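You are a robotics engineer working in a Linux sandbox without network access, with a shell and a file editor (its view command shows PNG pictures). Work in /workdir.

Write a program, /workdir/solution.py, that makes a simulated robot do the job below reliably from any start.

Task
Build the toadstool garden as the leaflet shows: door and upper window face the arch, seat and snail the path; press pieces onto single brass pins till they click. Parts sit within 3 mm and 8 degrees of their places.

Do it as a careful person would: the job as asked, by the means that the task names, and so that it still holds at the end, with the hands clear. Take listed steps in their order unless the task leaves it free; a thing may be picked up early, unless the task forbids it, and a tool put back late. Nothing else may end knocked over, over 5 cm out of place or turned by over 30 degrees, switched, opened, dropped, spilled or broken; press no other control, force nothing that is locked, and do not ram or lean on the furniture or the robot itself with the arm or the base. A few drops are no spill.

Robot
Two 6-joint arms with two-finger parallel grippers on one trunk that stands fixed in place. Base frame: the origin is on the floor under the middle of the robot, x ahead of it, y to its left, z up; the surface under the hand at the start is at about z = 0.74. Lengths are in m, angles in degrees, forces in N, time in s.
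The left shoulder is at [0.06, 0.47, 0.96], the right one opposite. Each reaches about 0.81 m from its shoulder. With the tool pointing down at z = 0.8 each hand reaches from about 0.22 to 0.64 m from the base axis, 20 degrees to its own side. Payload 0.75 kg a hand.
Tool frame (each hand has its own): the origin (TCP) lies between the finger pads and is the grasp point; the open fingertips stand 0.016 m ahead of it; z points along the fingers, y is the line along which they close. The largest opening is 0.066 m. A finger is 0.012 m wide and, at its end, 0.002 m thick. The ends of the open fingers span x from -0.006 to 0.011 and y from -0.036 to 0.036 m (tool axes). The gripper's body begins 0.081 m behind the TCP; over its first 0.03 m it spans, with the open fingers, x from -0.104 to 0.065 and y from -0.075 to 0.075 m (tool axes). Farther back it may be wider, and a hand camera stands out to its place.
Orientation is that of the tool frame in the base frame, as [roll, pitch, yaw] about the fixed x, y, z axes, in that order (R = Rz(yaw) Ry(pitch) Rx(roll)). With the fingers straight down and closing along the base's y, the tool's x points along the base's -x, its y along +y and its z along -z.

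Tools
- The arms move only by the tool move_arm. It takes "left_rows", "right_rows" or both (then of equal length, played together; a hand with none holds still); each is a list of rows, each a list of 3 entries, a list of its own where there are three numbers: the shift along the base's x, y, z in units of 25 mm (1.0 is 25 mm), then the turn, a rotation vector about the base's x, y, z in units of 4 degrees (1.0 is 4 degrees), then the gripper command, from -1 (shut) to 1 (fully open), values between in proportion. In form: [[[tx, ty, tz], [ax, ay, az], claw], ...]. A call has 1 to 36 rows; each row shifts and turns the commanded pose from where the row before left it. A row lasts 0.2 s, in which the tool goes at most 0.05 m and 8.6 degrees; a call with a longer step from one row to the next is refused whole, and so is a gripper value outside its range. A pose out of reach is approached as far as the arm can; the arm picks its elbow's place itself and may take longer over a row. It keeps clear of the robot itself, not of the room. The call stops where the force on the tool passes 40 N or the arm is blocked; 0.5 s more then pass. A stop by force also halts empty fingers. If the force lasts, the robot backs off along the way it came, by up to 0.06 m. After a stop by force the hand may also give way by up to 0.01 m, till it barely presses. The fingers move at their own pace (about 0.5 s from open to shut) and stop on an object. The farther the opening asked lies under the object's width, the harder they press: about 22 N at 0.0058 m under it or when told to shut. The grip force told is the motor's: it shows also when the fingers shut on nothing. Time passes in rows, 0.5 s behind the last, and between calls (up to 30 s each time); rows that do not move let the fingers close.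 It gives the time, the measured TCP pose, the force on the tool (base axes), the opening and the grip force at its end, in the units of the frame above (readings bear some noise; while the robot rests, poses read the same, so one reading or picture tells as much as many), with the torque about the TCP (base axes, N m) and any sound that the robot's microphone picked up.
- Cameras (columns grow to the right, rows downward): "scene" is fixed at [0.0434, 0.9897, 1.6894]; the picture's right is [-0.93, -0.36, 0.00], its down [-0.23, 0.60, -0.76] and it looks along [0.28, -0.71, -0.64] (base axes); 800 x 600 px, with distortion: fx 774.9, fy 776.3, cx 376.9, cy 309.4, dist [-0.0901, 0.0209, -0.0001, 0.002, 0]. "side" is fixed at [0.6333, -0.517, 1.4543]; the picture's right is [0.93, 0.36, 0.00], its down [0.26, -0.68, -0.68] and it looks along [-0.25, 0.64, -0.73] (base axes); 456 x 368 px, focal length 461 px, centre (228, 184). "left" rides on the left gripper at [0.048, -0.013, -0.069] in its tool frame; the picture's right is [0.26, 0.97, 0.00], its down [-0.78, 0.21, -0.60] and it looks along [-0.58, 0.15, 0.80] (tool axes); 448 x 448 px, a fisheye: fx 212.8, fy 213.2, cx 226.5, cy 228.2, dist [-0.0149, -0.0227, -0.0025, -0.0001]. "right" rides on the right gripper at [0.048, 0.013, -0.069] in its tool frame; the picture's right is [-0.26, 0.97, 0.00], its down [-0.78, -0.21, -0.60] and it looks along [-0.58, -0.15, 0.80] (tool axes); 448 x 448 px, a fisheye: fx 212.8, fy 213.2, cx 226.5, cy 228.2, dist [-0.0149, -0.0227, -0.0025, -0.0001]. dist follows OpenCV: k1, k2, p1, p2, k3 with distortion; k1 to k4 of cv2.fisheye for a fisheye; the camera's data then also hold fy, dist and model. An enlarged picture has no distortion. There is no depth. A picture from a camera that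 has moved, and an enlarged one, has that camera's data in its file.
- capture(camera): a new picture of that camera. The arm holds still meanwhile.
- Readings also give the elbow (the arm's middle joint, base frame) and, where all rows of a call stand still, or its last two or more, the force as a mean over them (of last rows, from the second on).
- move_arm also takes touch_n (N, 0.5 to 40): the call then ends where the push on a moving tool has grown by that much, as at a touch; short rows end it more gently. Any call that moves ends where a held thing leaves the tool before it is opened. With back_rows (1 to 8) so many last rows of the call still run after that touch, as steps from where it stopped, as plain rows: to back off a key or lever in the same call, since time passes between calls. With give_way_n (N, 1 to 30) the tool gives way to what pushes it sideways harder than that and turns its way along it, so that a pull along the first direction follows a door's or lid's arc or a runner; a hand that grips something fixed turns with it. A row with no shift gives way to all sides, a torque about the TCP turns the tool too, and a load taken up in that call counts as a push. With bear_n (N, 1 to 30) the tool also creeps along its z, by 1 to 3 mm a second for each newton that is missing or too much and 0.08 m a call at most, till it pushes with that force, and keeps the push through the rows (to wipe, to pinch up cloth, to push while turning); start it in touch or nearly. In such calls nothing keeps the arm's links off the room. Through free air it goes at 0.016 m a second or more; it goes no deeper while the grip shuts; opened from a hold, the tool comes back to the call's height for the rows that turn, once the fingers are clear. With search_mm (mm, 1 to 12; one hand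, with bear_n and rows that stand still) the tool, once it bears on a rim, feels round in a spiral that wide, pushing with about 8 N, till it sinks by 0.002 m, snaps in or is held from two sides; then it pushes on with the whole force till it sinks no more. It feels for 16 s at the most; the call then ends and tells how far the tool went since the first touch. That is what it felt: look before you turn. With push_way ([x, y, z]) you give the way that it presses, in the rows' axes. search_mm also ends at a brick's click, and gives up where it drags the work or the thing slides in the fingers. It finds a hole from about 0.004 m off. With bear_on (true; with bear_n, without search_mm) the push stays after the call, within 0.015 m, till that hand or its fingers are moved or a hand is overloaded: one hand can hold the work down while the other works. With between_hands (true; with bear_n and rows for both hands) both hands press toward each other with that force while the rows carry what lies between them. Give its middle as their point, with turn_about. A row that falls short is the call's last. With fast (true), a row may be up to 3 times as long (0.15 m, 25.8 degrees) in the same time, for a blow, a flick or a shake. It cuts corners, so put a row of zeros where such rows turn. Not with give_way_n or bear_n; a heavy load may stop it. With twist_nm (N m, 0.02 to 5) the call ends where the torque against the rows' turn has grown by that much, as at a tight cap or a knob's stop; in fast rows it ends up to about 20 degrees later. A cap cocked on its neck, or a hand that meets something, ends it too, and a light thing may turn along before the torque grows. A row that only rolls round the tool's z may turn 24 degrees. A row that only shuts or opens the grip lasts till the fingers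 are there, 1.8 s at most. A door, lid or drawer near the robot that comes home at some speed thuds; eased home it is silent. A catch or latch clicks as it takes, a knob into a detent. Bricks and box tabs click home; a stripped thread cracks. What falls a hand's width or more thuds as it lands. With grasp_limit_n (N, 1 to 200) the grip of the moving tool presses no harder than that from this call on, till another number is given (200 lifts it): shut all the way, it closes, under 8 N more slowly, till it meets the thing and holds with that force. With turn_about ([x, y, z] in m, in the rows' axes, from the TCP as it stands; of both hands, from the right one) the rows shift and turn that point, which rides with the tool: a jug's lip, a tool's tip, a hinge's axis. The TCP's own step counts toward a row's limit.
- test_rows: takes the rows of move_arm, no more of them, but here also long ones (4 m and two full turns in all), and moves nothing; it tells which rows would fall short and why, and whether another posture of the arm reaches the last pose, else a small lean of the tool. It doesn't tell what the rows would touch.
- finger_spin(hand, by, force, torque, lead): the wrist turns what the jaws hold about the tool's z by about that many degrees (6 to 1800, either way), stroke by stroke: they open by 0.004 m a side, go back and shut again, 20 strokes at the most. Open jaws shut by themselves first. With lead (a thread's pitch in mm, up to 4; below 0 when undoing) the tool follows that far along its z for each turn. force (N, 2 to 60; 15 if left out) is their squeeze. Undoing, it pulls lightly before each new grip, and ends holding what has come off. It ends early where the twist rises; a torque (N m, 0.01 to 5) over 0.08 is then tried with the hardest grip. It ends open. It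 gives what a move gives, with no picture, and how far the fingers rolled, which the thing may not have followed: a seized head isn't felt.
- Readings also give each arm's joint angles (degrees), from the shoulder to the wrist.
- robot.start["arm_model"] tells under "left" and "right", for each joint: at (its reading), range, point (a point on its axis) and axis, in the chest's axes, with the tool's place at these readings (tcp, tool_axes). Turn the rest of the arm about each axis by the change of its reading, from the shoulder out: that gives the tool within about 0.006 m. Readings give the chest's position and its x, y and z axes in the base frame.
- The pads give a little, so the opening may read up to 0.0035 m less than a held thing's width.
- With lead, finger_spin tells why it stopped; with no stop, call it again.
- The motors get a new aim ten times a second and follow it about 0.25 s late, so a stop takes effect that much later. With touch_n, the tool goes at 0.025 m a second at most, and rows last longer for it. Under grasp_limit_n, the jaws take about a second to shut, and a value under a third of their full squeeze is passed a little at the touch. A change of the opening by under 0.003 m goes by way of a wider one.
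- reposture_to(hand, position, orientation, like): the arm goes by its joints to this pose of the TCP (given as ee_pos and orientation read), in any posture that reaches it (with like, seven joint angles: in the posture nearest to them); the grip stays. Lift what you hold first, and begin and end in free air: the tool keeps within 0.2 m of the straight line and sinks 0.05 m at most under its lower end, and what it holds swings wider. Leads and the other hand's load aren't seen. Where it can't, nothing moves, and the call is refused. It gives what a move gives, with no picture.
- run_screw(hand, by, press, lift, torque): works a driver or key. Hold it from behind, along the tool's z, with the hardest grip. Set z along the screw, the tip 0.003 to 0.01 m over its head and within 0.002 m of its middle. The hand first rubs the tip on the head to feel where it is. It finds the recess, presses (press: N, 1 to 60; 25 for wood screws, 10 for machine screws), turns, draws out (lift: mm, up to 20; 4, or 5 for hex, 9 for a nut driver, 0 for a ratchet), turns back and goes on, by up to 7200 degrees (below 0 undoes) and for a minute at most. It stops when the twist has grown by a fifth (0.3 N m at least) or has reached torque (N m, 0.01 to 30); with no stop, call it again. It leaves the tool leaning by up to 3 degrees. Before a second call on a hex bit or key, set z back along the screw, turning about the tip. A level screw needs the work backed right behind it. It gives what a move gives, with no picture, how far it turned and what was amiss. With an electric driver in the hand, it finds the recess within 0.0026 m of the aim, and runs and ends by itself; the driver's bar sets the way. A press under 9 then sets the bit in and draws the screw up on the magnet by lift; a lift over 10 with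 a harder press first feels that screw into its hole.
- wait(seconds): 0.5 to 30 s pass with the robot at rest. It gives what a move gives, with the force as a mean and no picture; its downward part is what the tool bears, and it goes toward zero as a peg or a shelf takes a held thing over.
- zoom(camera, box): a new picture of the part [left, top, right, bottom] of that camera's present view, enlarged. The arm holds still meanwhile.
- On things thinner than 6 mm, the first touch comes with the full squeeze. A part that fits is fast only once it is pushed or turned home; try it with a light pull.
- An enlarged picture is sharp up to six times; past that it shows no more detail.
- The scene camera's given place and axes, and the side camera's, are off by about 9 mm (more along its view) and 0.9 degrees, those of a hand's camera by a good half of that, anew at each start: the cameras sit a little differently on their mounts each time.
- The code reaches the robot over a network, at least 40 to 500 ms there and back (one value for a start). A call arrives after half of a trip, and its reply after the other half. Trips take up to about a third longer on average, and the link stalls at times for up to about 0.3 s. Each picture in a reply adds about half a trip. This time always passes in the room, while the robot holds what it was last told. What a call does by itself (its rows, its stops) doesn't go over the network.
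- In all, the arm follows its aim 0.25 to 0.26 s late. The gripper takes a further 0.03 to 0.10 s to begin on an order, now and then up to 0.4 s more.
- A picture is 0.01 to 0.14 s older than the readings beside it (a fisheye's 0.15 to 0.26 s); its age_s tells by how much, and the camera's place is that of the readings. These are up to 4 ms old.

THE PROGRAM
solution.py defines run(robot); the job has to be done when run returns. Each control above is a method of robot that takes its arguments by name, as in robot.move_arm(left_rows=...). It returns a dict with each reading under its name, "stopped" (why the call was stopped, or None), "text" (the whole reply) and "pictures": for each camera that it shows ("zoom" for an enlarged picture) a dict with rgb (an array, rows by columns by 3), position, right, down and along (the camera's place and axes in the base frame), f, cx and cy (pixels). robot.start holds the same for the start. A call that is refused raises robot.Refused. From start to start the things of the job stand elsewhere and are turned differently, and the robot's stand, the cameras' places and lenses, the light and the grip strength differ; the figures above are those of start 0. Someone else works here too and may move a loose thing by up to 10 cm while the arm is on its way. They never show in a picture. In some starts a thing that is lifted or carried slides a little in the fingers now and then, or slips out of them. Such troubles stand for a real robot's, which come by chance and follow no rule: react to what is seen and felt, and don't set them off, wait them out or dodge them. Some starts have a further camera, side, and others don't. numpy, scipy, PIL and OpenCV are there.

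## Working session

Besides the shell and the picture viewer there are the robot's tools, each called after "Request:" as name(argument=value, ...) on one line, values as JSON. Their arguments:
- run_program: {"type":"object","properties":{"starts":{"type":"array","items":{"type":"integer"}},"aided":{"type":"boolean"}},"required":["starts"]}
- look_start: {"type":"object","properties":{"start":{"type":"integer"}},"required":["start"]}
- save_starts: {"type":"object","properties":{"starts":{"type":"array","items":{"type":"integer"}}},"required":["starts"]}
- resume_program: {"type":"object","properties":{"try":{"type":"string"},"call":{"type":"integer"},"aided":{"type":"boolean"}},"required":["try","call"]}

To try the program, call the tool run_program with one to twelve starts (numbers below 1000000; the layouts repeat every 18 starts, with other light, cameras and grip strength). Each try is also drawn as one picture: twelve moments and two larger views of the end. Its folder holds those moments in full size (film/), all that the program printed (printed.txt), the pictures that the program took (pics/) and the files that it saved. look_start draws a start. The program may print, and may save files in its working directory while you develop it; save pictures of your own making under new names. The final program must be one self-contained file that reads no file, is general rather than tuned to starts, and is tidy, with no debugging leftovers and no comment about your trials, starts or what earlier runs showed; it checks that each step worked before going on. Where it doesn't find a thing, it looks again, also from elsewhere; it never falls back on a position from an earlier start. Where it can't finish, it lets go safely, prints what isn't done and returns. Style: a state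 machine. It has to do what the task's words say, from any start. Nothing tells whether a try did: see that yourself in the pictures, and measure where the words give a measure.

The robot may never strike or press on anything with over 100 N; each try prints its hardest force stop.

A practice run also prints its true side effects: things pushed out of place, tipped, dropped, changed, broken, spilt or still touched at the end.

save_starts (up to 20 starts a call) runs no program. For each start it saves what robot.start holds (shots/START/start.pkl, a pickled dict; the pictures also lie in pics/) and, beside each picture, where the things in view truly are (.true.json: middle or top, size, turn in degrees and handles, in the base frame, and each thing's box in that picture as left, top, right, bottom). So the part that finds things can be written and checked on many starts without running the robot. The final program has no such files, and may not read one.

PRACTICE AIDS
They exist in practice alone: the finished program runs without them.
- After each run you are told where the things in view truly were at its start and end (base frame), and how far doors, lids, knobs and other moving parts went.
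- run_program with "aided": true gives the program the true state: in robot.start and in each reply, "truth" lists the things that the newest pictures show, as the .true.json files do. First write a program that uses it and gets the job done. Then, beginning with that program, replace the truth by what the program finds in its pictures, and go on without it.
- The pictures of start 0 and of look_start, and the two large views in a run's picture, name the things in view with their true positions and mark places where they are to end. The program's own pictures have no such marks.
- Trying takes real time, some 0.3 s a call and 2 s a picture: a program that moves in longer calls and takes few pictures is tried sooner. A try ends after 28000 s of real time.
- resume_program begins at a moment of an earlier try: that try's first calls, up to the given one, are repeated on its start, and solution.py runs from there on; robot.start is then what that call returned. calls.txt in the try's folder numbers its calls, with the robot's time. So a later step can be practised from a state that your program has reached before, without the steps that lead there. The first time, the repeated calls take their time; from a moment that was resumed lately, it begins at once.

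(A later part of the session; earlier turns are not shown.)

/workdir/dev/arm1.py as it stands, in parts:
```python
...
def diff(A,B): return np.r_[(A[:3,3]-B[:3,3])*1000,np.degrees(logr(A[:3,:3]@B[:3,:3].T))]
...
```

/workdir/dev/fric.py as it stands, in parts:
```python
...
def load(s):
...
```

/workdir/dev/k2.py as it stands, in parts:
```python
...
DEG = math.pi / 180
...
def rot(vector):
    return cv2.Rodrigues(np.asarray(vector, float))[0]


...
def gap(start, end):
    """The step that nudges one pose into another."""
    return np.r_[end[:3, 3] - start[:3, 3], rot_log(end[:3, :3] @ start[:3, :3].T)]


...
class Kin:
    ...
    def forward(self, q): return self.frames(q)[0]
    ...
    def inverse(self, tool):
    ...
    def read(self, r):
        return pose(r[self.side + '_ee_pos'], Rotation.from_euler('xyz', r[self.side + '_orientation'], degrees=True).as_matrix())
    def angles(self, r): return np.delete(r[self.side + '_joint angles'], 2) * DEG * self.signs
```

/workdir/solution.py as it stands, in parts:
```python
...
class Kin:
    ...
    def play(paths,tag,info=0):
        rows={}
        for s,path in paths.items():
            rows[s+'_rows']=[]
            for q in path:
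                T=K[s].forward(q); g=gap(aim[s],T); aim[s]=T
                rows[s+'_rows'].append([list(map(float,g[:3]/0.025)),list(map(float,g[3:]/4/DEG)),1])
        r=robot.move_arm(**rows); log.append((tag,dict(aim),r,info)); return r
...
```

Request:
run_program(starts=[18,19])

```text
start 18: the program ran to its end; ended at 221 s after 138 calls; force stops 0; side effects: none; picture: runs/006_start18/film.png
truly, at the start (base frame, m): garden base middle [0.483, 0.11, 0.753], turned -89.0 degrees; picket fence middle [0.615, 0.215, 0.755], turned -56.0 degrees; picket fence middle [0.584, -0.132, 0.755], turned 158.0 degrees; picket fence middle [0.453, -0.077, 0.755], turned 178.0 degrees; picket fence middle [0.448, -0.121, 0.755], turned -8.0 degrees; rose arch middle [0.514, -0.063, 0.768], turned -60.0 degrees; blue garden seat middle [0.572, -0.052, 0.755], turned 84.0 degrees; orange snail middle [0.338, 0.153, 0.756], turned 91.0 degrees; battery tea light middle [0.309, 0.095, 0.757], turned -41.0 degrees; lower cottage storey middle [0.397, 0.291, 0.763], turned 96.0 degrees; upper cottage storey middle [0.486, 0.342, 0.767], turned -116.0 degrees; red cottage roof middle [0.608, 0.333, 0.771], turned 93.0 degrees; stone well middle [0.646, -0.138, 0.75], turned -21.0 degrees; tiny yellow toadstool middle [0.359, 0.001, 0.758], turned -83.0 degrees; tiny purple toadstool middle [0.3, -0.093, 0.758], turned -153.0 degrees; tiny orange toadstool middle [0.309, 0.033, 0.758], turned 163.0 degrees
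truly, at the end (base frame, m): garden base middle [0.483, 0.11, 0.753], turned -89.0 degrees; picket fence middle [0.615, 0.215, 0.755], turned -56.0 degrees; picket fence middle [0.584, -0.132, 0.755], turned 158.0 degrees; picket fence middle [0.453, -0.077, 0.755], turned 178.0 degrees; picket fence middle [0.448, -0.121, 0.755], turned -8.0 degrees; rose arch middle [0.514, -0.063, 0.768], turned -60.0 degrees; blue garden seat middle [0.572, -0.052, 0.755], turned 84.0 degrees; orange snail middle [0.338, 0.153, 0.756], turned 91.0 degrees; battery tea light middle [0.309, 0.095, 0.757], turned -41.0 degrees; lower cottage storey middle [0.397, 0.291, 0.763], turned 96.0 degrees; upper cottage storey middle [0.486, 0.342, 0.767], turned -116.0 degrees; red cottage roof middle [0.608, 0.333, 0.771], turned 93.0 degrees; stone well middle [0.646, -0.138, 0.75], turned -21.0 degrees; tiny yellow toadstool middle [0.359, 0.001, 0.758], turned -83.0 degrees; tiny purple toadstool middle [0.3, -0.093, 0.758], turned -153.0 degrees; tiny orange toadstool middle [0.309, 0.033, 0.758], turned 163.0 degrees

start 19: the program ran to its end; ended at 221 s after 138 calls; force stops 0; side effects: none; picture: runs/006_start19/film.png
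truly, at the start (base frame, m): garden base middle [0.482, 0.062, 0.753], turned -90.0 degrees; picket fence middle [0.612, -0.186, 0.755], turned 32.0 degrees; picket fence middle [0.368, -0.159, 0.755], turned 65.0 degrees; picket fence middle [0.321, 0.099, 0.755], turned 147.0 degrees; picket fence middle [0.491, -0.184, 0.755], turned -113.0 degrees; rose arch middle [0.522, -0.113, 0.768], turned -78.0 degrees; blue garden seat middle [0.636, -0.059, 0.755], turned 136.0 degrees; orange snail middle [0.626, -0.006, 0.756], turned 87.0 degrees; battery tea light middle [0.282, 0.33, 0.757], turned 86.0 degrees; lower cottage storey middle [0.351, 0.264, 0.763], turned 9.0 degrees; upper cottage storey middle [0.468, 0.259, 0.767], turned -89.0 degrees; red cottage roof middle [0.595, 0.271, 0.771], turned -101.0 degrees; stone well middle [0.294, -0.187, 0.75], turned 145.0 degrees; tiny yellow toadstool middle [0.423, -0.139, 0.758], turned -74.0 degrees; tiny purple toadstool middle [0.337, -0.013, 0.758], turned 152.0 degrees; tiny orange toadstool middle [0.36, -0.084, 0.758], turned -124.0 degrees
truly, at the end (base frame, m): garden base middle [0.482, 0.062, 0.753], turned -90.0 degrees; picket fence middle [0.612, -0.186, 0.755], turned 32.0 degrees; picket fence middle [0.368, -0.159, 0.755], turned 65.0 degrees; picket fence middle [0.321, 0.099, 0.755], turned 147.0 degrees; picket fence middle [0.491, -0.184, 0.755], turned -113.0 degrees; rose arch middle [0.522, -0.113, 0.768], turned -78.0 degrees; blue garden seat middle [0.636, -0.059, 0.755], turned 136.0 degrees; orange snail middle [0.626, -0.006, 0.756], turned 87.0 degrees; battery tea light middle [0.282, 0.33, 0.757], turned 86.0 degrees; lower cottage storey middle [0.351, 0.264, 0.763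], turned 9.0 degrees; upper cottage storey middle [0.468, 0.259, 0.767], turned -89.0 degrees; red cottage roof middle [0.595, 0.271, 0.771], turned -101.0 degrees; stone well middle [0.294, -0.187, 0.75], turned 145.0 degrees; tiny yellow toadstool middle [0.423, -0.139, 0.758], turned -74.0 degrees; tiny purple toadstool middle [0.337, -0.013, 0.758], turned 152.0 degrees; tiny orange toadstool middle [0.36, -0.084, 0.758], turned -124.0 degrees
```

```bash
cd /workdir; python dev/fric3.py
```

```text
l d1 mean [0.   1.58 0.21 0.04 0.42 0.03] sd [0.1  0.23 0.25 0.14 0.3  0.15] xyz [0.85 1.05 2.49]
l d2 mean [-0.03  1.97 -0.2   0.09  0.54 -0.01] sd [0.09 0.27 0.2  0.14 0.14 0.12] xyz [0.91 0.96 2.36]
l d3 mean [-0.08  1.6   0.09  0.1   0.5  -0.06] sd [0.1  0.22 0.24 0.12 0.23 0.12] xyz [1.17 1.07 2.79]
l u2 mean [-0.31  0.67  0.66  0.07  0.21 -0.51] sd [0.1  0.23 0.38 0.14 0.28 0.2 ] xyz [0.77 0.7  0.99]
l u6 mean [-0.38  0.55  0.58 -0.04  0.35 -0.43] sd [0.09 0.11 0.25 0.11 0.16 0.17] xyz [0.6  0.83 1.09]
kp [ 0.85  0.11  2.07  0.17 -0.02  0.21] [ 0.5   0.1   0.47  0.37 -0.07  0.77]
r d1 mean [-0.01  1.46  0.61 -0.02  0.14 -0.12] sd [0.16 0.27 0.47 0.14 0.35 0.16] xyz [1.67 1.72 3.43]
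r d2 mean [ 0.04  1.5   0.61 -0.03  0.29  0.04] sd [0.08 0.23 0.43 0.11 0.34 0.1 ] xyz [1.04 1.11 2.41]
r d3 mean [-0.    1.43  0.27 -0.01  0.53 -0.01] sd [0.2  0.28 0.45 0.12 0.3  0.17] xyz [1.77 2.07 3.69]
r u2 mean [-0.24  0.54  0.82 -0.28  0.29 -0.21] sd [0.12 0.2  0.36 0.15 0.18 0.22] xyz [0.98 1.07 0.96]
r u6 mean [-0.22  0.5   0.72 -0.37  0.27  0.02] sd [0.05 0.16 0.23 0.08 0.17 0.15] xyz [0.43 0.64 1.05]
kp [ 0.83  0.09  1.94  0.15 -0.02  0.08] [ 0.54  0.08  0.38  0.59 -0.07  0.21]
l d1 mean [-0.06  1.62  0.28  0.11  0.23 -0.09] sd [0.18 0.25 0.21 0.07 0.23 0.12] xyz [1.23 1.71 3.16]
l d2 mean [-0.07  1.84 -0.01  0.19  0.43 -0.1 ] sd [0.09 0.14 0.16 0.15 0.22 0.15] xyz [0.66 1.03 1.22]
l d3 mean [-0.09  1.62 -0.03  0.2   0.68 -0.16] sd [0.2  0.24 0.19 0.1  0.2  0.09] xyz [1.25 2.12 2.62]
l u2 mean [-0.47  0.62  0.67  0.07  0.23 -0.49] sd [0.09 0.13 0.26 0.19 0.23 0.2 ] xyz [0.38 0.56 0.52]
l u6 mean [-0.44  0.76  0.21 -0.01  0.62 -0.31] sd [0.08 0.2  0.32 0.13 0.29 0.2 ] xyz [0.4  0.56 0.77]
kp [ 0.92 -0.06  1.86  0.11 -0.1   0.14] [ 0.61 -0.06  0.34  0.38 -0.35  0.44]
r d1 mean [ 0.04  1.47  0.67 -0.02  0.08  0.01] sd [0.19 0.24 0.18 0.12 0.26 0.12] xyz [1.12 2.19 2.31]
r d2 mean [ 0.03  1.58  0.53 -0.02  0.18  0.03] sd [0.12 0.11 0.15 0.14 0.22 0.13] xyz [0.87 1.32 0.95]
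r d3 mean [ 0.01  1.36  0.49 -0.03  0.43  0.1 ] sd [0.18 0.3  0.11 0.16 0.19 0.1 ] xyz [0.96 2.04 3.11]
r u2 mean [-0.31  0.44  1.01 -0.15  0.13 -0.39] sd [0.06 0.07 0.12 0.11 0.15 0.21] xyz [0.39 0.33 0.46]
r u6 mean [-0.3   0.49  0.71 -0.19  0.3  -0.18] sd [0.06 0.08 0.12 0.14 0.11 0.13] xyz [0.36 0.49 0.59]
kp [ 0.84  0.06  4.36  0.13 -0.05  0.15] [ 0.59  0.06  0.68  0.4  -0.16  0.52]
```

View /workdir/dev/v.png

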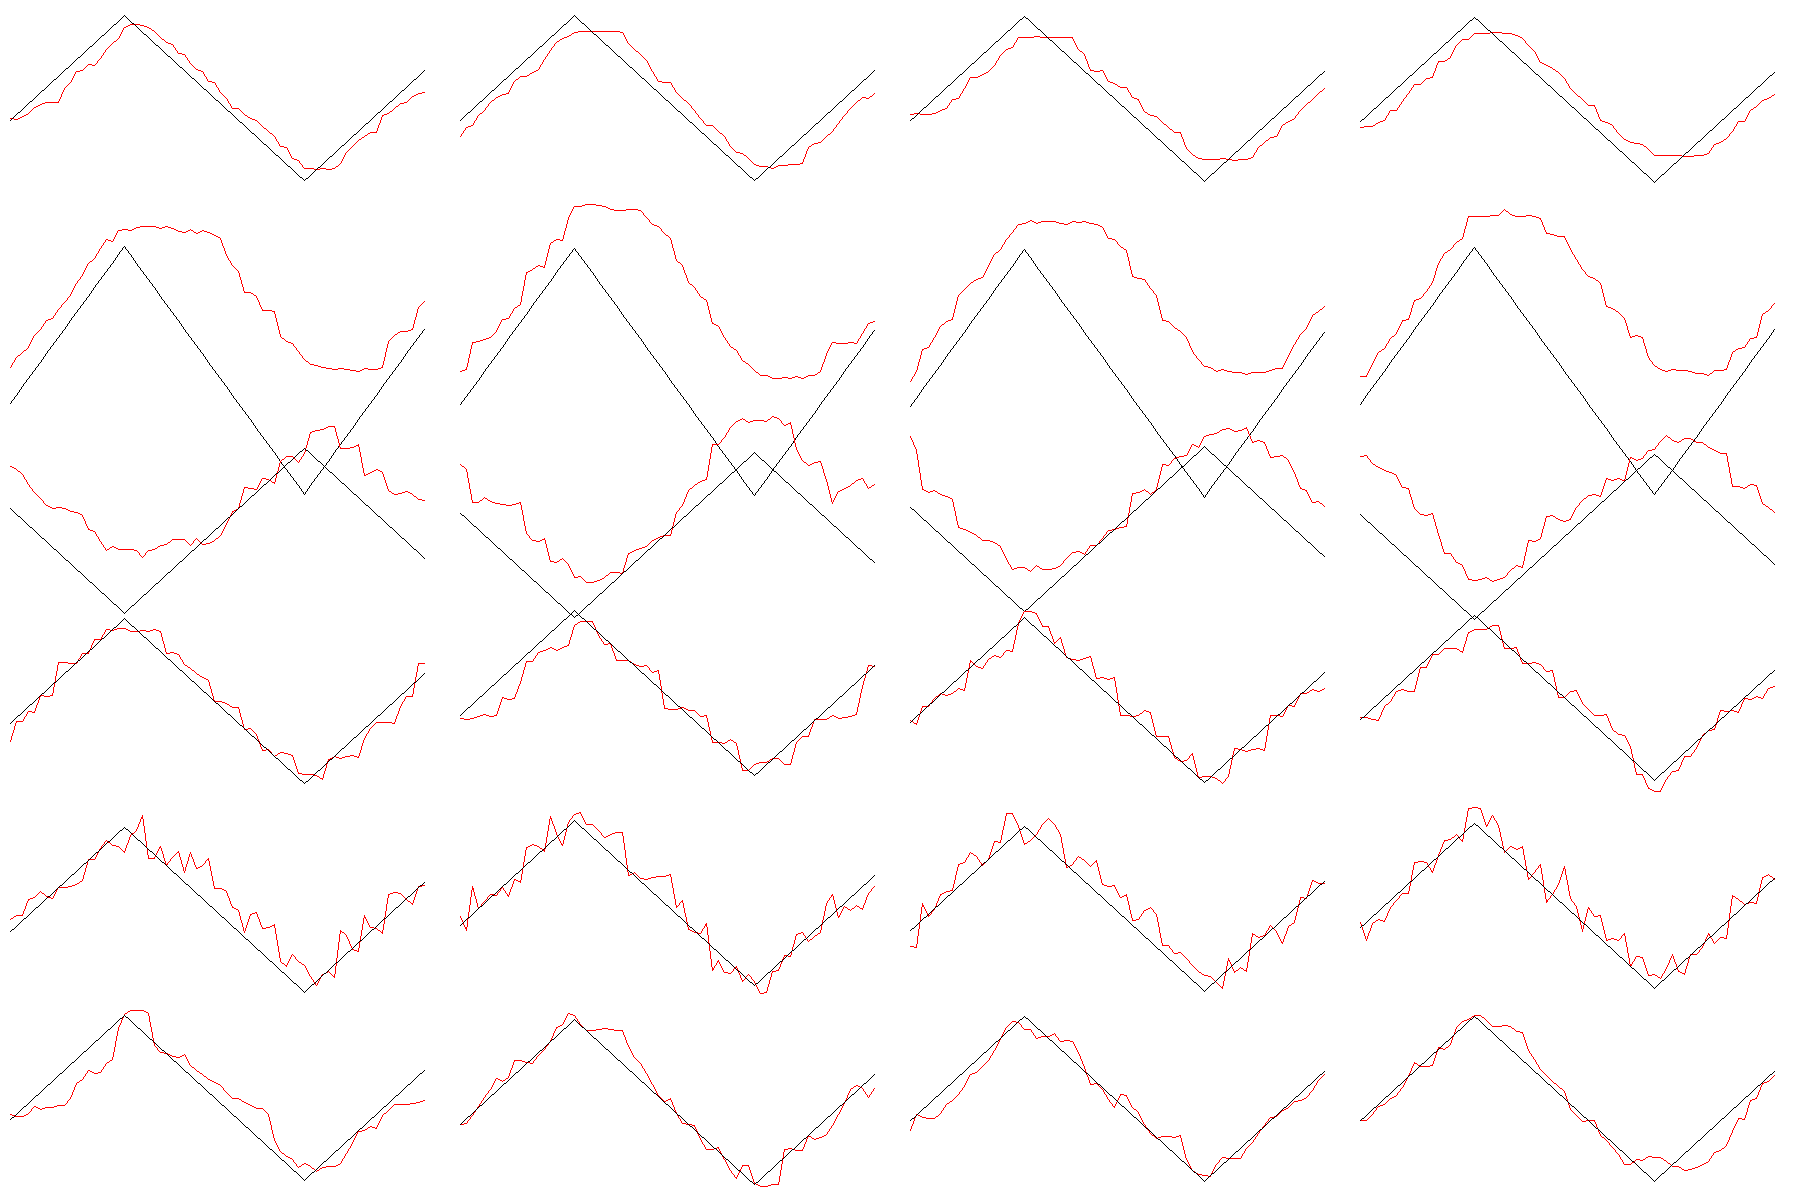

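```bash
cd /workdir; cat > dev/fric4.py <<'E'
import sys,glob; sys.path.insert(0,'dev')
from k2 import *
import types
np.set_printoptions(precision=2,suppress=True,linewidth=170)
i=0
for f in sorted(glob.glob('runs/006*/log.pkl')):
    m,ch,log=pickle.load(open(f,'rb')); rb=types.SimpleNamespace(start={'arm_model':m,'chest position':ch})
    for side in ('left','right'):
        K=Kin(rb,side); L=[l for l in log[2:] if l[0]=='ramp']
        q=np.array([(K.inverse(K.read(l[2]))+K.angles(l[2]))/2 for l in L]); c=np.array([K.inverse(l[1][side]) for l in L])
        d=np.array([gap(K.forward(a),K.forward(b)) for a,b in zip(c,q)]); e=(q-c)/DEG
        Rz=rot((0,0,q[0,0])); d=np.c_[d[:,:3]@Rz*1000,d[:,3:]@Rz/DEG]
        F=np.array([l[2][side+'_ft_force'] for l in L])@Rz; M=np.array([l[2][side+'_ft_torque'] for l in L])@Rz
        de=np.diff(e,axis=0); print('step sd',de.std(0),np.diff(d,axis=0).std(0),'corr',np.corrcoef(de[:,[1,2,4]].T)[[0,0,1],[1,2,2]])
        if i==0:
            for n in range(16,50): print(e[n],d[n],F[n],M[n])
        i+=1
E
python dev/fric4.py
```

```text
step sd [0.07 0.14 0.15 0.16 0.27 0.13] [0.67 0.8  1.16 0.15 0.25 0.12] corr [-0.65  0.48 -0.72]
[-0.32  0.58  0.83  0.11  0.06 -0.57] [ -5.49  -3.29 -11.31  -0.1    1.46   0.19] [-12.29  -0.52   1.6 ] [-0.06 -0.13  0.08]
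[-0.31  0.39  1.02 -0.01 -0.14 -0.6 ] [ -5.29  -3.54 -10.16  -0.22   1.25   0.26] [-8.19 -1.89  1.9 ] [-0.09  0.08  0.12]
[-0.32  0.45  1.06 -0.09 -0.25 -0.13] [ -5.26  -3.83 -10.93  -0.16   1.25  -0.18] [-10.86  -1.13   1.5 ] [-0.1  -0.05  0.11]
[-0.21  0.3   1.16 -0.18 -0.46  0.01] [-4.75 -2.99 -9.78 -0.2   1.   -0.19] [-3.03 -0.78  1.8 ] [ 0.01 -0.03  0.09]
[-0.07  0.45  1.05 -0.13 -0.05  0.19] [ -6.01  -1.3  -11.07  -0.12   1.46  -0.22] [-2.21 -0.67  2.2 ] [-0.02  0.   -0.01]
[ 0.03  0.66  0.95 -0.03  0.15  0.29] [ -6.69   0.05 -12.85   0.     1.76  -0.24] [-4.12  0.61  0.7 ] [ 0.01 -0.07 -0.02]
[0.12 0.81 0.72 0.08 0.52 0.38] [ -7.21   1.31 -13.5    0.13   2.07  -0.26] [-11.33   0.3   -0.3 ] [ 0.   -0.06 -0.06]
[ 0.19  0.97  0.75  0.17 -0.17  0.44] [ -5.45   2.38 -14.77   0.25   1.58  -0.29] [6.35 0.29 1.5 ] [ 0.02  0.12 -0.1 ]
[ 0.2   1.12  0.67  0.31 -0.07 -0.05] [ -5.69   2.92 -15.92   0.24   1.72   0.16] [ 3.99  0.52 -0.2 ] [ 0.06 -0.06 -0.11]
[ 0.2   1.23  0.64  0.37  0.25 -0.08] [ -6.87   3.07 -17.26   0.28   2.13   0.17] [ 2.88  1.15 -0.8 ] [ 0.01  0.09 -0.09]
[ 0.22  1.42  0.55  0.07  0.01 -0.  ] [ -6.04   2.38 -18.54   0.02   1.98   0.2 ] [ 9.21  0.14 -0.3 ] [ 0.08  0.1  -0.01]
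[0.28 1.53 0.54 0.19 0.26 0.06] [ -7.08   3.38 -19.89   0.15   2.33   0.18] [-1.38  0.74 -2.2 ] [ 0.06 -0.09 -0.04]
[0.22 1.62 0.44 0.24 0.47 0.14] [ -7.46   2.88 -20.46   0.23   2.54   0.02] [-0.76  0.02 -0.1 ] [ 0.09  0.06 -0.1 ]
[0.3  1.76 0.35 0.17 0.18 0.28] [ -6.33   3.55 -21.08   0.21   2.29  -0.02] [ 4.77  0.73 -2.  ] [ 0.08 -0.06 -0.13]
[0.23 1.97 0.13 0.2  0.64 0.19] [ -7.24   2.96 -22.49   0.21   2.74   0.  ] [-2.66  0.44 -1.4 ] [ 0.06  0.09 -0.08]
[0.21 2.03 0.16 0.21 0.45 0.19] [ -6.85   2.83 -23.2    0.23   2.64  -0.03] [ 5.33  0.95 -2.5 ] [ 0.09  0.   -0.08]
[ 0.28  2.24 -0.06  0.23  0.61  0.23] [ -6.8    3.6  -24.26   0.26   2.8    0.  ] [ 9.27  0.27 -2.1 ] [ 0.01  0.1  -0.12]
[ 0.19  2.35 -0.14  0.28  0.83  0.23] [ -7.34   2.84 -25.22   0.31   3.05  -0.09] [ 2.95  0.43 -3.6 ] [ 0.08 -0.03 -0.07]
[ 0.29  2.45 -0.18 -0.01  0.38  0.28] [ -5.81   3.01 -25.56   0.05   2.65   0.03] [14.45  0.52 -2.7 ] [ 0.06  0.15 -0.05]
[ 0.19  2.55 -0.19  0.1   0.48  0.33] [ -6.31   2.35 -26.77   0.18   2.85  -0.15] [10.73  0.64 -2.4 ] [ 0.07 -0.06 -0.08]
[ 0.19  2.4  -0.09  0.16  0.54  0.3 ] [ -6.57   2.44 -25.78   0.24   2.85  -0.14] [13.98  0.87 -1.8 ] [ 0.02  0.11 -0.06]
[0.1  2.36 0.05 0.18 0.34 0.29] [ -6.43   1.62 -26.02   0.26   2.75  -0.22] [10.6  0.7 -3.4] [ 0.07 -0.11 -0.11]
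[0.2  2.4  0.01 0.28 0.38 0.39] [ -6.46   2.98 -26.3    0.39   2.8   -0.24] [13.44  0.87 -3.9 ] [ 0.09 -0.03 -0.13]
[ 0.21  2.17  0.29 -0.02  0.09  0.41] [ -6.25   2.19 -25.18   0.12   2.55  -0.17] [10.06  0.7  -2.6 ] [ 0.07 -0.04 -0.06]
[0.23 2.32 0.17 0.1  0.51 0.47] [ -7.36   2.72 -26.5    0.25   3.    -0.25] [ 8.39  0.03 -3.  ] [ 0.06 -0.02 -0.1 ]
[0.28 2.4  0.04 0.1  0.66 0.51] [ -7.35   3.36 -26.78   0.27   3.1   -0.23] [10.92  0.18 -3.3 ] [ 0.07  0.04 -0.07]
[ 0.29  2.3   0.14 -0.1   0.46  0.6 ] [ -6.9    2.84 -26.07   0.12   2.9   -0.26] [ 4.83 -0.76 -3.2 ] [ 0.03 -0.12 -0.07]
[0.29 2.44 0.03 0.02 0.58 0.6 ] [ -7.02   3.24 -27.09   0.23   3.05  -0.28] [ 5.64  0.43 -3.2 ] [ 0.01 -0.05 -0.09]
[ 0.3   2.56 -0.14 -0.01  0.72  0.22] [ -6.88   3.29 -27.52   0.09   3.15   0.1 ] [ 9.45  0.35 -4.2 ] [ 0.08  0.12 -0.12]
[0.23 2.27 0.17 0.17 0.16 0.13] [ -5.8    2.98 -25.69   0.24   2.59   0.06] [13.54  0.91 -2.5 ] [ 0.01  0.12 -0.08]
[0.3  2.32 0.16 0.25 0.17 0.14] [ -5.83   4.02 -26.17   0.32   2.64   0.1 ] [10.96  0.09 -3.3 ] [ 0.09 -0.02 -0.09]
[0.21 2.45 0.05 0.31 0.49 0.18] [ -6.64   3.2  -27.25   0.4    2.99  -0.05] [ 5.65 -0.1  -3.7 ] [ 0.06 -0.09 -0.12]
[ 0.26  2.44 -0.16  0.09  0.46  0.14] [ -5.42   3.15 -25.83   0.18   2.74   0.1 ] [13.54  0.37 -2.4 ] [ 0.11  0.14 -0.04]
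[ 0.22  2.45 -0.09  0.17  0.49  0.31] [ -5.79   2.96 -26.37   0.32   2.83  -0.12] [13.39  0.74 -1.9 ] [ 0.09  0.06 -0.07]
step sd [0.07 0.15 0.17 0.17 0.27 0.13] [0.69 0.78 1.19 0.14 0.26 0.1 ] corr [-0.71  0.63 -0.74]
step sd [0.08 0.13 0.15 0.19 0.24 0.11] [0.64 1.01 1.03 0.17 0.23 0.08] corr [-0.72  0.54 -0.68]
step sd [0.08 0.14 0.15 0.14 0.26 0.11] [0.69 0.8  1.15 0.12 0.25 0.06] corr [-0.67  0.52 -0.71]
```

```bash
cd /workdir; python - <<'E'
s=open('solution.py').read()
i=s.index("    x=0\n")
s=s[:i]+'''    s='left'; q=q0[s].copy()
    def show(tag,r):
        e=(K[s].inverse(K[s].read(r))-q)/DEG
        out.append(f"{tag} {np.round((K[s].angles(r)-q0[s])/DEG,1)} {np.round(e,2)} F {r['left_ft_force']} {r['left_ft_torque']}")
    out=[]
    for i in range(6): show('zero',play({s:[q]},'z'))
    for i in range(3): show('wait',robot.wait(seconds=0.5))
    for i in range(8): q=q+[0.1*DEG,0,0,0,0,0]; show('waist',play({s:[q]},'z'))
    for i in range(10): q=q+[0,0,0,0,0.1*DEG,0]; show('wrist',play({s:[q]},'z'))
    for i in range(3): show('wait',robot.wait(seconds=0.5))
    for i in range(10): q=q+[0,0,0,0,0.1*DEG,0]; show('wrist3',play({s:[q]*4},'z'))
    for i in range(10): q=q+[0,0.15*DEG,0,0,0,0]; show('shoul',play({s:[q]},'z'))
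    open('out.txt','w').write('\\n'.join(out))
'''
open('solution.py','w').write(s)
E
```

```text
(no output)
```

Request:
run_program(starts=[18])

```text
start 18: the program ran to its end; ended at 61 s after 52 calls; force stops 0; side effects: none; picture: runs/007_start18/film.png
truly, at the start (base frame, m): garden base middle [0.483, 0.11, 0.753], turned -89.0 degrees; picket fence middle [0.615, 0.215, 0.755], turned -56.0 degrees; picket fence middle [0.584, -0.132, 0.755], turned 158.0 degrees; picket fence middle [0.453, -0.077, 0.755], turned 178.0 degrees; picket fence middle [0.448, -0.121, 0.755], turned -8.0 degrees; rose arch middle [0.514, -0.063, 0.768], turned -60.0 degrees; blue garden seat middle [0.572, -0.052, 0.755], turned 84.0 degrees; orange snail middle [0.338, 0.153, 0.756], turned 91.0 degrees; battery tea light middle [0.309, 0.095, 0.757], turned -41.0 degrees; lower cottage storey middle [0.397, 0.291, 0.763], turned 96.0 degrees; upper cottage storey middle [0.486, 0.342, 0.767], turned -116.0 degrees; red cottage roof middle [0.608, 0.333, 0.771], turned 93.0 degrees; stone well middle [0.646, -0.138, 0.75], turned -21.0 degrees; tiny yellow toadstool middle [0.359, 0.001, 0.758], turned -83.0 degrees; tiny purple toadstool middle [0.3, -0.093, 0.758], turned -153.0 degrees; tiny orange toadstool middle [0.309, 0.033, 0.758], turned 163.0 degrees
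truly, at the end (base frame, m): garden base middle [0.483, 0.11, 0.753], turned -89.0 degrees; picket fence middle [0.615, 0.215, 0.755], turned -56.0 degrees; picket fence middle [0.584, -0.132, 0.755], turned 158.0 degrees; picket fence middle [0.453, -0.077, 0.755], turned 178.0 degrees; picket fence middle [0.448, -0.121, 0.755], turned -8.0 degrees; rose arch middle [0.514, -0.063, 0.768], turned -60.0 degrees; blue garden seat middle [0.572, -0.052, 0.755], turned 84.0 degrees; orange snail middle [0.338, 0.153, 0.756], turned 91.0 degrees; battery tea light middle [0.309, 0.095, 0.757], turned -41.0 degrees; lower cottage storey middle [0.397, 0.291, 0.763], turned 96.0 degrees; upper cottage storey middle [0.486, 0.342, 0.767], turned -116.0 degrees; red cottage roof middle [0.608, 0.333, 0.771], turned 93.0 degrees; stone well middle [0.646, -0.138, 0.75], turned -21.0 degrees; tiny yellow toadstool middle [0.359, 0.001, 0.758], turned -83.0 degrees; tiny purple toadstool middle [0.3, -0.093, 0.758], turned -153.0 degrees; tiny orange toadstool middle [0.309, 0.033, 0.758], turned 163.0 degrees
```

```bash
cd /workdir; cat runs/007*/out.txt | tr -s ' '
```

```text
zero [-0. 0.7 0.8 0.1 0.5 -0.1] [-0.01 0.72 0.76 0.04 0.32 -0.13] F [-9.9, 3.5, 1.3] [0.01, 0.01, 0.06]
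zero [-0. 0.7 0.7 0.1 0.5 -0.1] [-0.01 0.76 0.67 0.04 0.36 -0.12] F [-9.2, 3.4, 1.0] [0.02, 0.02, 0.03]
zero [-0. 0.8 0.7 0.1 0.5 -0.1] [-0. 0.78 0.63 0.04 0.38 -0.12] F [-8.8, 3.1, 1.1] [0.02, 0.05, 0.09]
zero [-0. 0.8 0.7 0.1 0.5 -0.1] [-0.01 0.82 0.57 0.04 0.41 -0.13] F [-8.7, 2.7, 0.6] [0.03, 0.06, 0.1]
zero [-0. 0.8 0.6 0.1 0.5 -0.1] [-0.02 0.74 0.7 0.05 0.26 -0.14] F [-7.9, 3.7, 1.2] [0.02, 0.02, 0.05]
zero [-0. 0.8 0.6 0.1 0.5 -0.1] [-0.02 0.74 0.7 0.05 0.26 -0.14] F [-7.6, 2.3, 1.5] [0.06, 0.04, 0.07]
wait [-0. 0.8 0.6 0.1 0.5 -0.1] [-0.02 0.77 0.64 0.05 0.29 -0.15] F [-6.9, 3.0, 1.7] [0.04, 0.02, 0.05]
wait [-0. 0.8 0.6 0.1 0.5 -0.1] [-0.02 0.79 0.6 0.05 0.31 -0.14] F [-6.9, 3.2, 0.9] [0.02, -0.01, 0.03]
wait [-0. 0.8 0.6 0. 0.4 -0.1] [-0.02 0.82 0.55 0.04 0.33 -0.14] F [-6.0, 2.6, 0.6] [0.05, 0.01, 0.06]
waist [-0. 0.9 0.5 0. 0.5 -0. ] [-0.1 0.84 0.51 0. 0.35 -0. ] F [-7.8, 3.6, 0.4] [0.01, -0.07, 0.01]
waist [-0. 0.9 0.6 0. 0.3 0.1] [-0.18 0.82 0.59 -0.05 0.19 0.14] F [4.3, -2.5, 0.3] [0.07, 0.05, 0.09]
waist [-0. 0.9 0.6 -0.1 0.3 0.2] [-0.25 0.83 0.61 -0.06 0.16 0.18] F [-1.2, -0.3, 0.9] [0.07, 0.04, 0.0]
waist [ 0.2 0.9 0.8 -0.2 0.1 0.2] [-0.24 0.83 0.79 -0.15 -0.02 0.15] F [4.9, -2.8, 0.8] [0.07, 0.09, -0.01]
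waist [ 0.4 0.9 0.8 -0.2 0.1 0.2] [-0.12 0.87 0.77 -0.28 0.06 0.24] F [-3.0, -0.1, 0.9] [0.01, -0.05, 0.05]
waist [ 0.5 0.9 0.8 -0.2 0.1 0.3] [-0.1 0.87 0.77 -0.16 0.06 0.19] F [-2.2, -0.1, 0.2] [-0.03, 0.08, 0.0]
waist [ 0.5 0.9 0.8 0. -0. 0.2] [-0.18 0.88 0.78 -0.05 -0.05 0.15] F [0.9, 0.2, 0.8] [0.01, 0.13, -0.04]
waist [ 0.5 0.9 0.8 0. -0. 0.2] [-0.26 0.91 0.7 -0.05 -0.01 0.17] F [-4.0, 2.0, 0.3] [0.0, 0.06, -0.02]
wrist [ 0.5 0.9 0.8 0. -0. 0.2] [-0.25 0.83 0.89 -0.06 -0.32 0.18] F [-3.4, 0.7, 0.3] [0.01, 0.0, -0.02]
wrist [ 0.5 0.9 0.9 0. -0.2 0.2] [-0.24 0.91 0.82 -0.06 -0.43 0.19] F [5.5, -2.4, 1.5] [0.03, 0.16, -0.05]
wrist [0.6 0.9 0.9 0. 0.6 0.1] [-0.27 0.87 0.93 -0.01 0.11 0.04] F [-8.1, 3.4, 0.2] [-0.08, -0.12, -0.05]
wrist [0.6 0.9 0.8 0. 0.6 0.1] [-0.26 0.89 0.88 -0.01 0.03 0.04] F [-6.2, 1.9, 0.4] [-0.03, -0.02, -0.06]
wrist [0.6 0.9 0.8 0. 0.6 0.1] [-0.25 0.9 0.85 -0.02 -0.05 0.06] F [-5.6, 2.0, 0.3] [-0.02, 0.0, -0.07]
wrist [0.6 0.9 0.8 0. 0.5 0.1] [-0.25 0.89 0.86 -0.02 -0.25 0.06] F [0.4, -0.7, 1.7] [0.03, 0.16, -0.06]
wrist [0.6 0.9 0.8 0. 0.4 0.1] [-0.22 0.92 0.81 -0.03 -0.43 0.09] F [3.8, -1.5, 1.2] [0.05, 0.14, -0.02]
wrist [0.6 0.9 0.6 0. 1.1 0.1] [-0.23 0.91 0.61 -0.03 0.17 0.08] F [-10.5, 4.6, 0.1] [-0.08, -0.06, -0.06]
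wrist [0.6 0.9 0.6 0. 1.1 0.1] [-0.24 0.94 0.57 0.01 0.09 -0.04] F [1.2, -0.5, 0.6] [0.05, 0.09, -0.06]
wrist [0.6 0.9 0.6 0. 1. 0.1] [-0.23 0.93 0.6 0.01 -0.13 -0.03] F [1.9, -1.8, 0.5] [0.01, 0.12, -0.03]
wait [0.6 1. 0.6 0. 1. 0.1] [-0.22 0.93 0.62 0.01 -0.15 -0.02] F [1.4, -1.2, 1.3] [0.05, 0.1, -0.04]
wait [0.6 1. 0.6 0. 1. 0.1] [-0.2 0.9 0.71 0. -0.22 -0. ] F [2.2, -0.6, 2.1] [0.06, 0.12, -0.05]
wait [0.6 1. 0.6 0. 1. 0.1] [-0.19 0.98 0.58 -0. -0.06 0.01] F [1.4, -1.1, 1.9] [0.05, 0.07, -0.06]
wrist3 [0.6 1. 0.7 0. 1. 0.1] [-0.16 0.92 0.69 -0.02 -0.2 0.05] F [5.0, -1.1, 1.0] [0.07, 0.07, -0.04]
wrist3 [0.6 1. 0.7 0. 1. 0.1] [-0.15 0.92 0.71 -0.02 -0.33 0.06] F [3.5, -1.3, 1.6] [0.05, 0.11, -0.08]
wrist3 [0.7 1. 0.5 0. 1.7 0.1] [-0.14 0.87 0.66 -0.02 0.17 0.07] F [-8.0, 3.2, 0.1] [0.01, -0.11, 0.04]
wrist3 [0.7 1. 0.5 0. 1.7 0.1] [-0.12 0.89 0.64 -0.03 0.07 0.09] F [-2.7, 1.2, 0.0] [0.02, -0.03, 0.08]
wrist3 [0.7 1. 0.5 0. 1.7 0.1] [-0.13 0.86 0.71 0.01 -0.07 -0.03] F [1.8, -0.8, 0.7] [0.02, 0.06, 0.04]
wrist3 [0.7 1. 0.5 0. 1.7 0.1] [-0.13 0.87 0.71 0.01 -0.18 -0.03] F [0.7, -1.2, 0.1] [0.03, 0.07, 0.01]
wrist3 [0.7 1. 0.5 0. 1.6 0.1] [-0.12 0.92 0.62 0.01 -0.14 -0.02] F [1.2, -0.7, 0.3] [0.08, 0.05, -0.01]
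wrist3 [0.7 1. 0.4 0. 2.5 0.1] [-0.13 1.04 0.36 0.01 0.61 -0.03] F [-9.2, 2.7, 0.3] [0.03, -0.13, 0.08]
wrist3 [0.7 1. 0.4 0. 2.5 0.1] [-0.11 1.07 0.28 0. 0.55 -0.01] F [-2.7, 1.7, 0.1] [0.03, 0.0, 0.08]
wrist3 [0.7 1. 0.4 0. 2.3 0.1] [-0.1 1.01 0.41 0. 0.18 -0. ] F [3.7, -1.8, 0.6] [0.07, 0.13, 0.07]
shoul [0.7 1. 0.8 0. 1.8 0.1] [-0.08 0.78 0.96 -0.01 -0.39 0.02] F [4.4, -2.2, 0.9] [0.05, 0.1, 0.06]
shoul [0.7 1. 0.8 0. 2.2 0.1] [-0.1 0.76 0.73 -0. 0.11 0.01] F [-11.2, 3.9, 0.8] [-0.03, -0.06, 0.04]
shoul [0.7 1.1 0.7 0. 2.3 0.1] [-0.1 0.61 0.71 -0. 0.23 0. ] F [-10.5, 4.1, 1.0] [-0.02, -0.1, 0.05]
shoul [0.7 1.4 0.5 0. 2.3 0.1] [-0.1 0.77 0.52 -0. 0.21 0.01] F [-11.6, 4.6, 2.0] [0.02, 0.01, 0.03]
shoul [0.7 1.4 0.7 0. 1.9 0.1] [-0.07 0.58 0.71 -0.01 -0.24 0.04] F [0.9, 0.2, 1.0] [0.05, 0.0, 0.01]
shoul [ 0.7 1.4 0.6 -0.1 2.2 0.1] [-0.08 0.43 0.74 -0.01 0.04 0.03] F [-2.0, 0.9, 2.5] [0.08, 0.12, 0.04]
shoul [ 0.7 1.4 0.7 -0.1 2. 0.1] [-0.07 0.24 0.87 -0.01 -0.26 0.03] F [1.2, -0.5, 2.0] [0.02, 0.05, -0.02]
shoul [ 0.7 1.6 0.7 -0.1 1.9 0.1] [-0.09 0.33 0.72 -0. -0.26 0.01] F [-0.5, -0.5, 3.0] [0.05, 0.14, 0.01]
shoul [0.7 1.9 0.7 0.1 2.1 0.1] [-0.05 0.6 0.57 0.07 0.08 0.11] F [-4.9, 3.0, 1.3] [-0.07, -0.05, -0.03]
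shoul [0.7 1.9 0.7 0.1 2.1 0.1] [-0.05 0.46 0.58 0.07 0.07 0.11] F [-2.3, 1.2, 2.5] [0.01, 0.11, -0.01]
```

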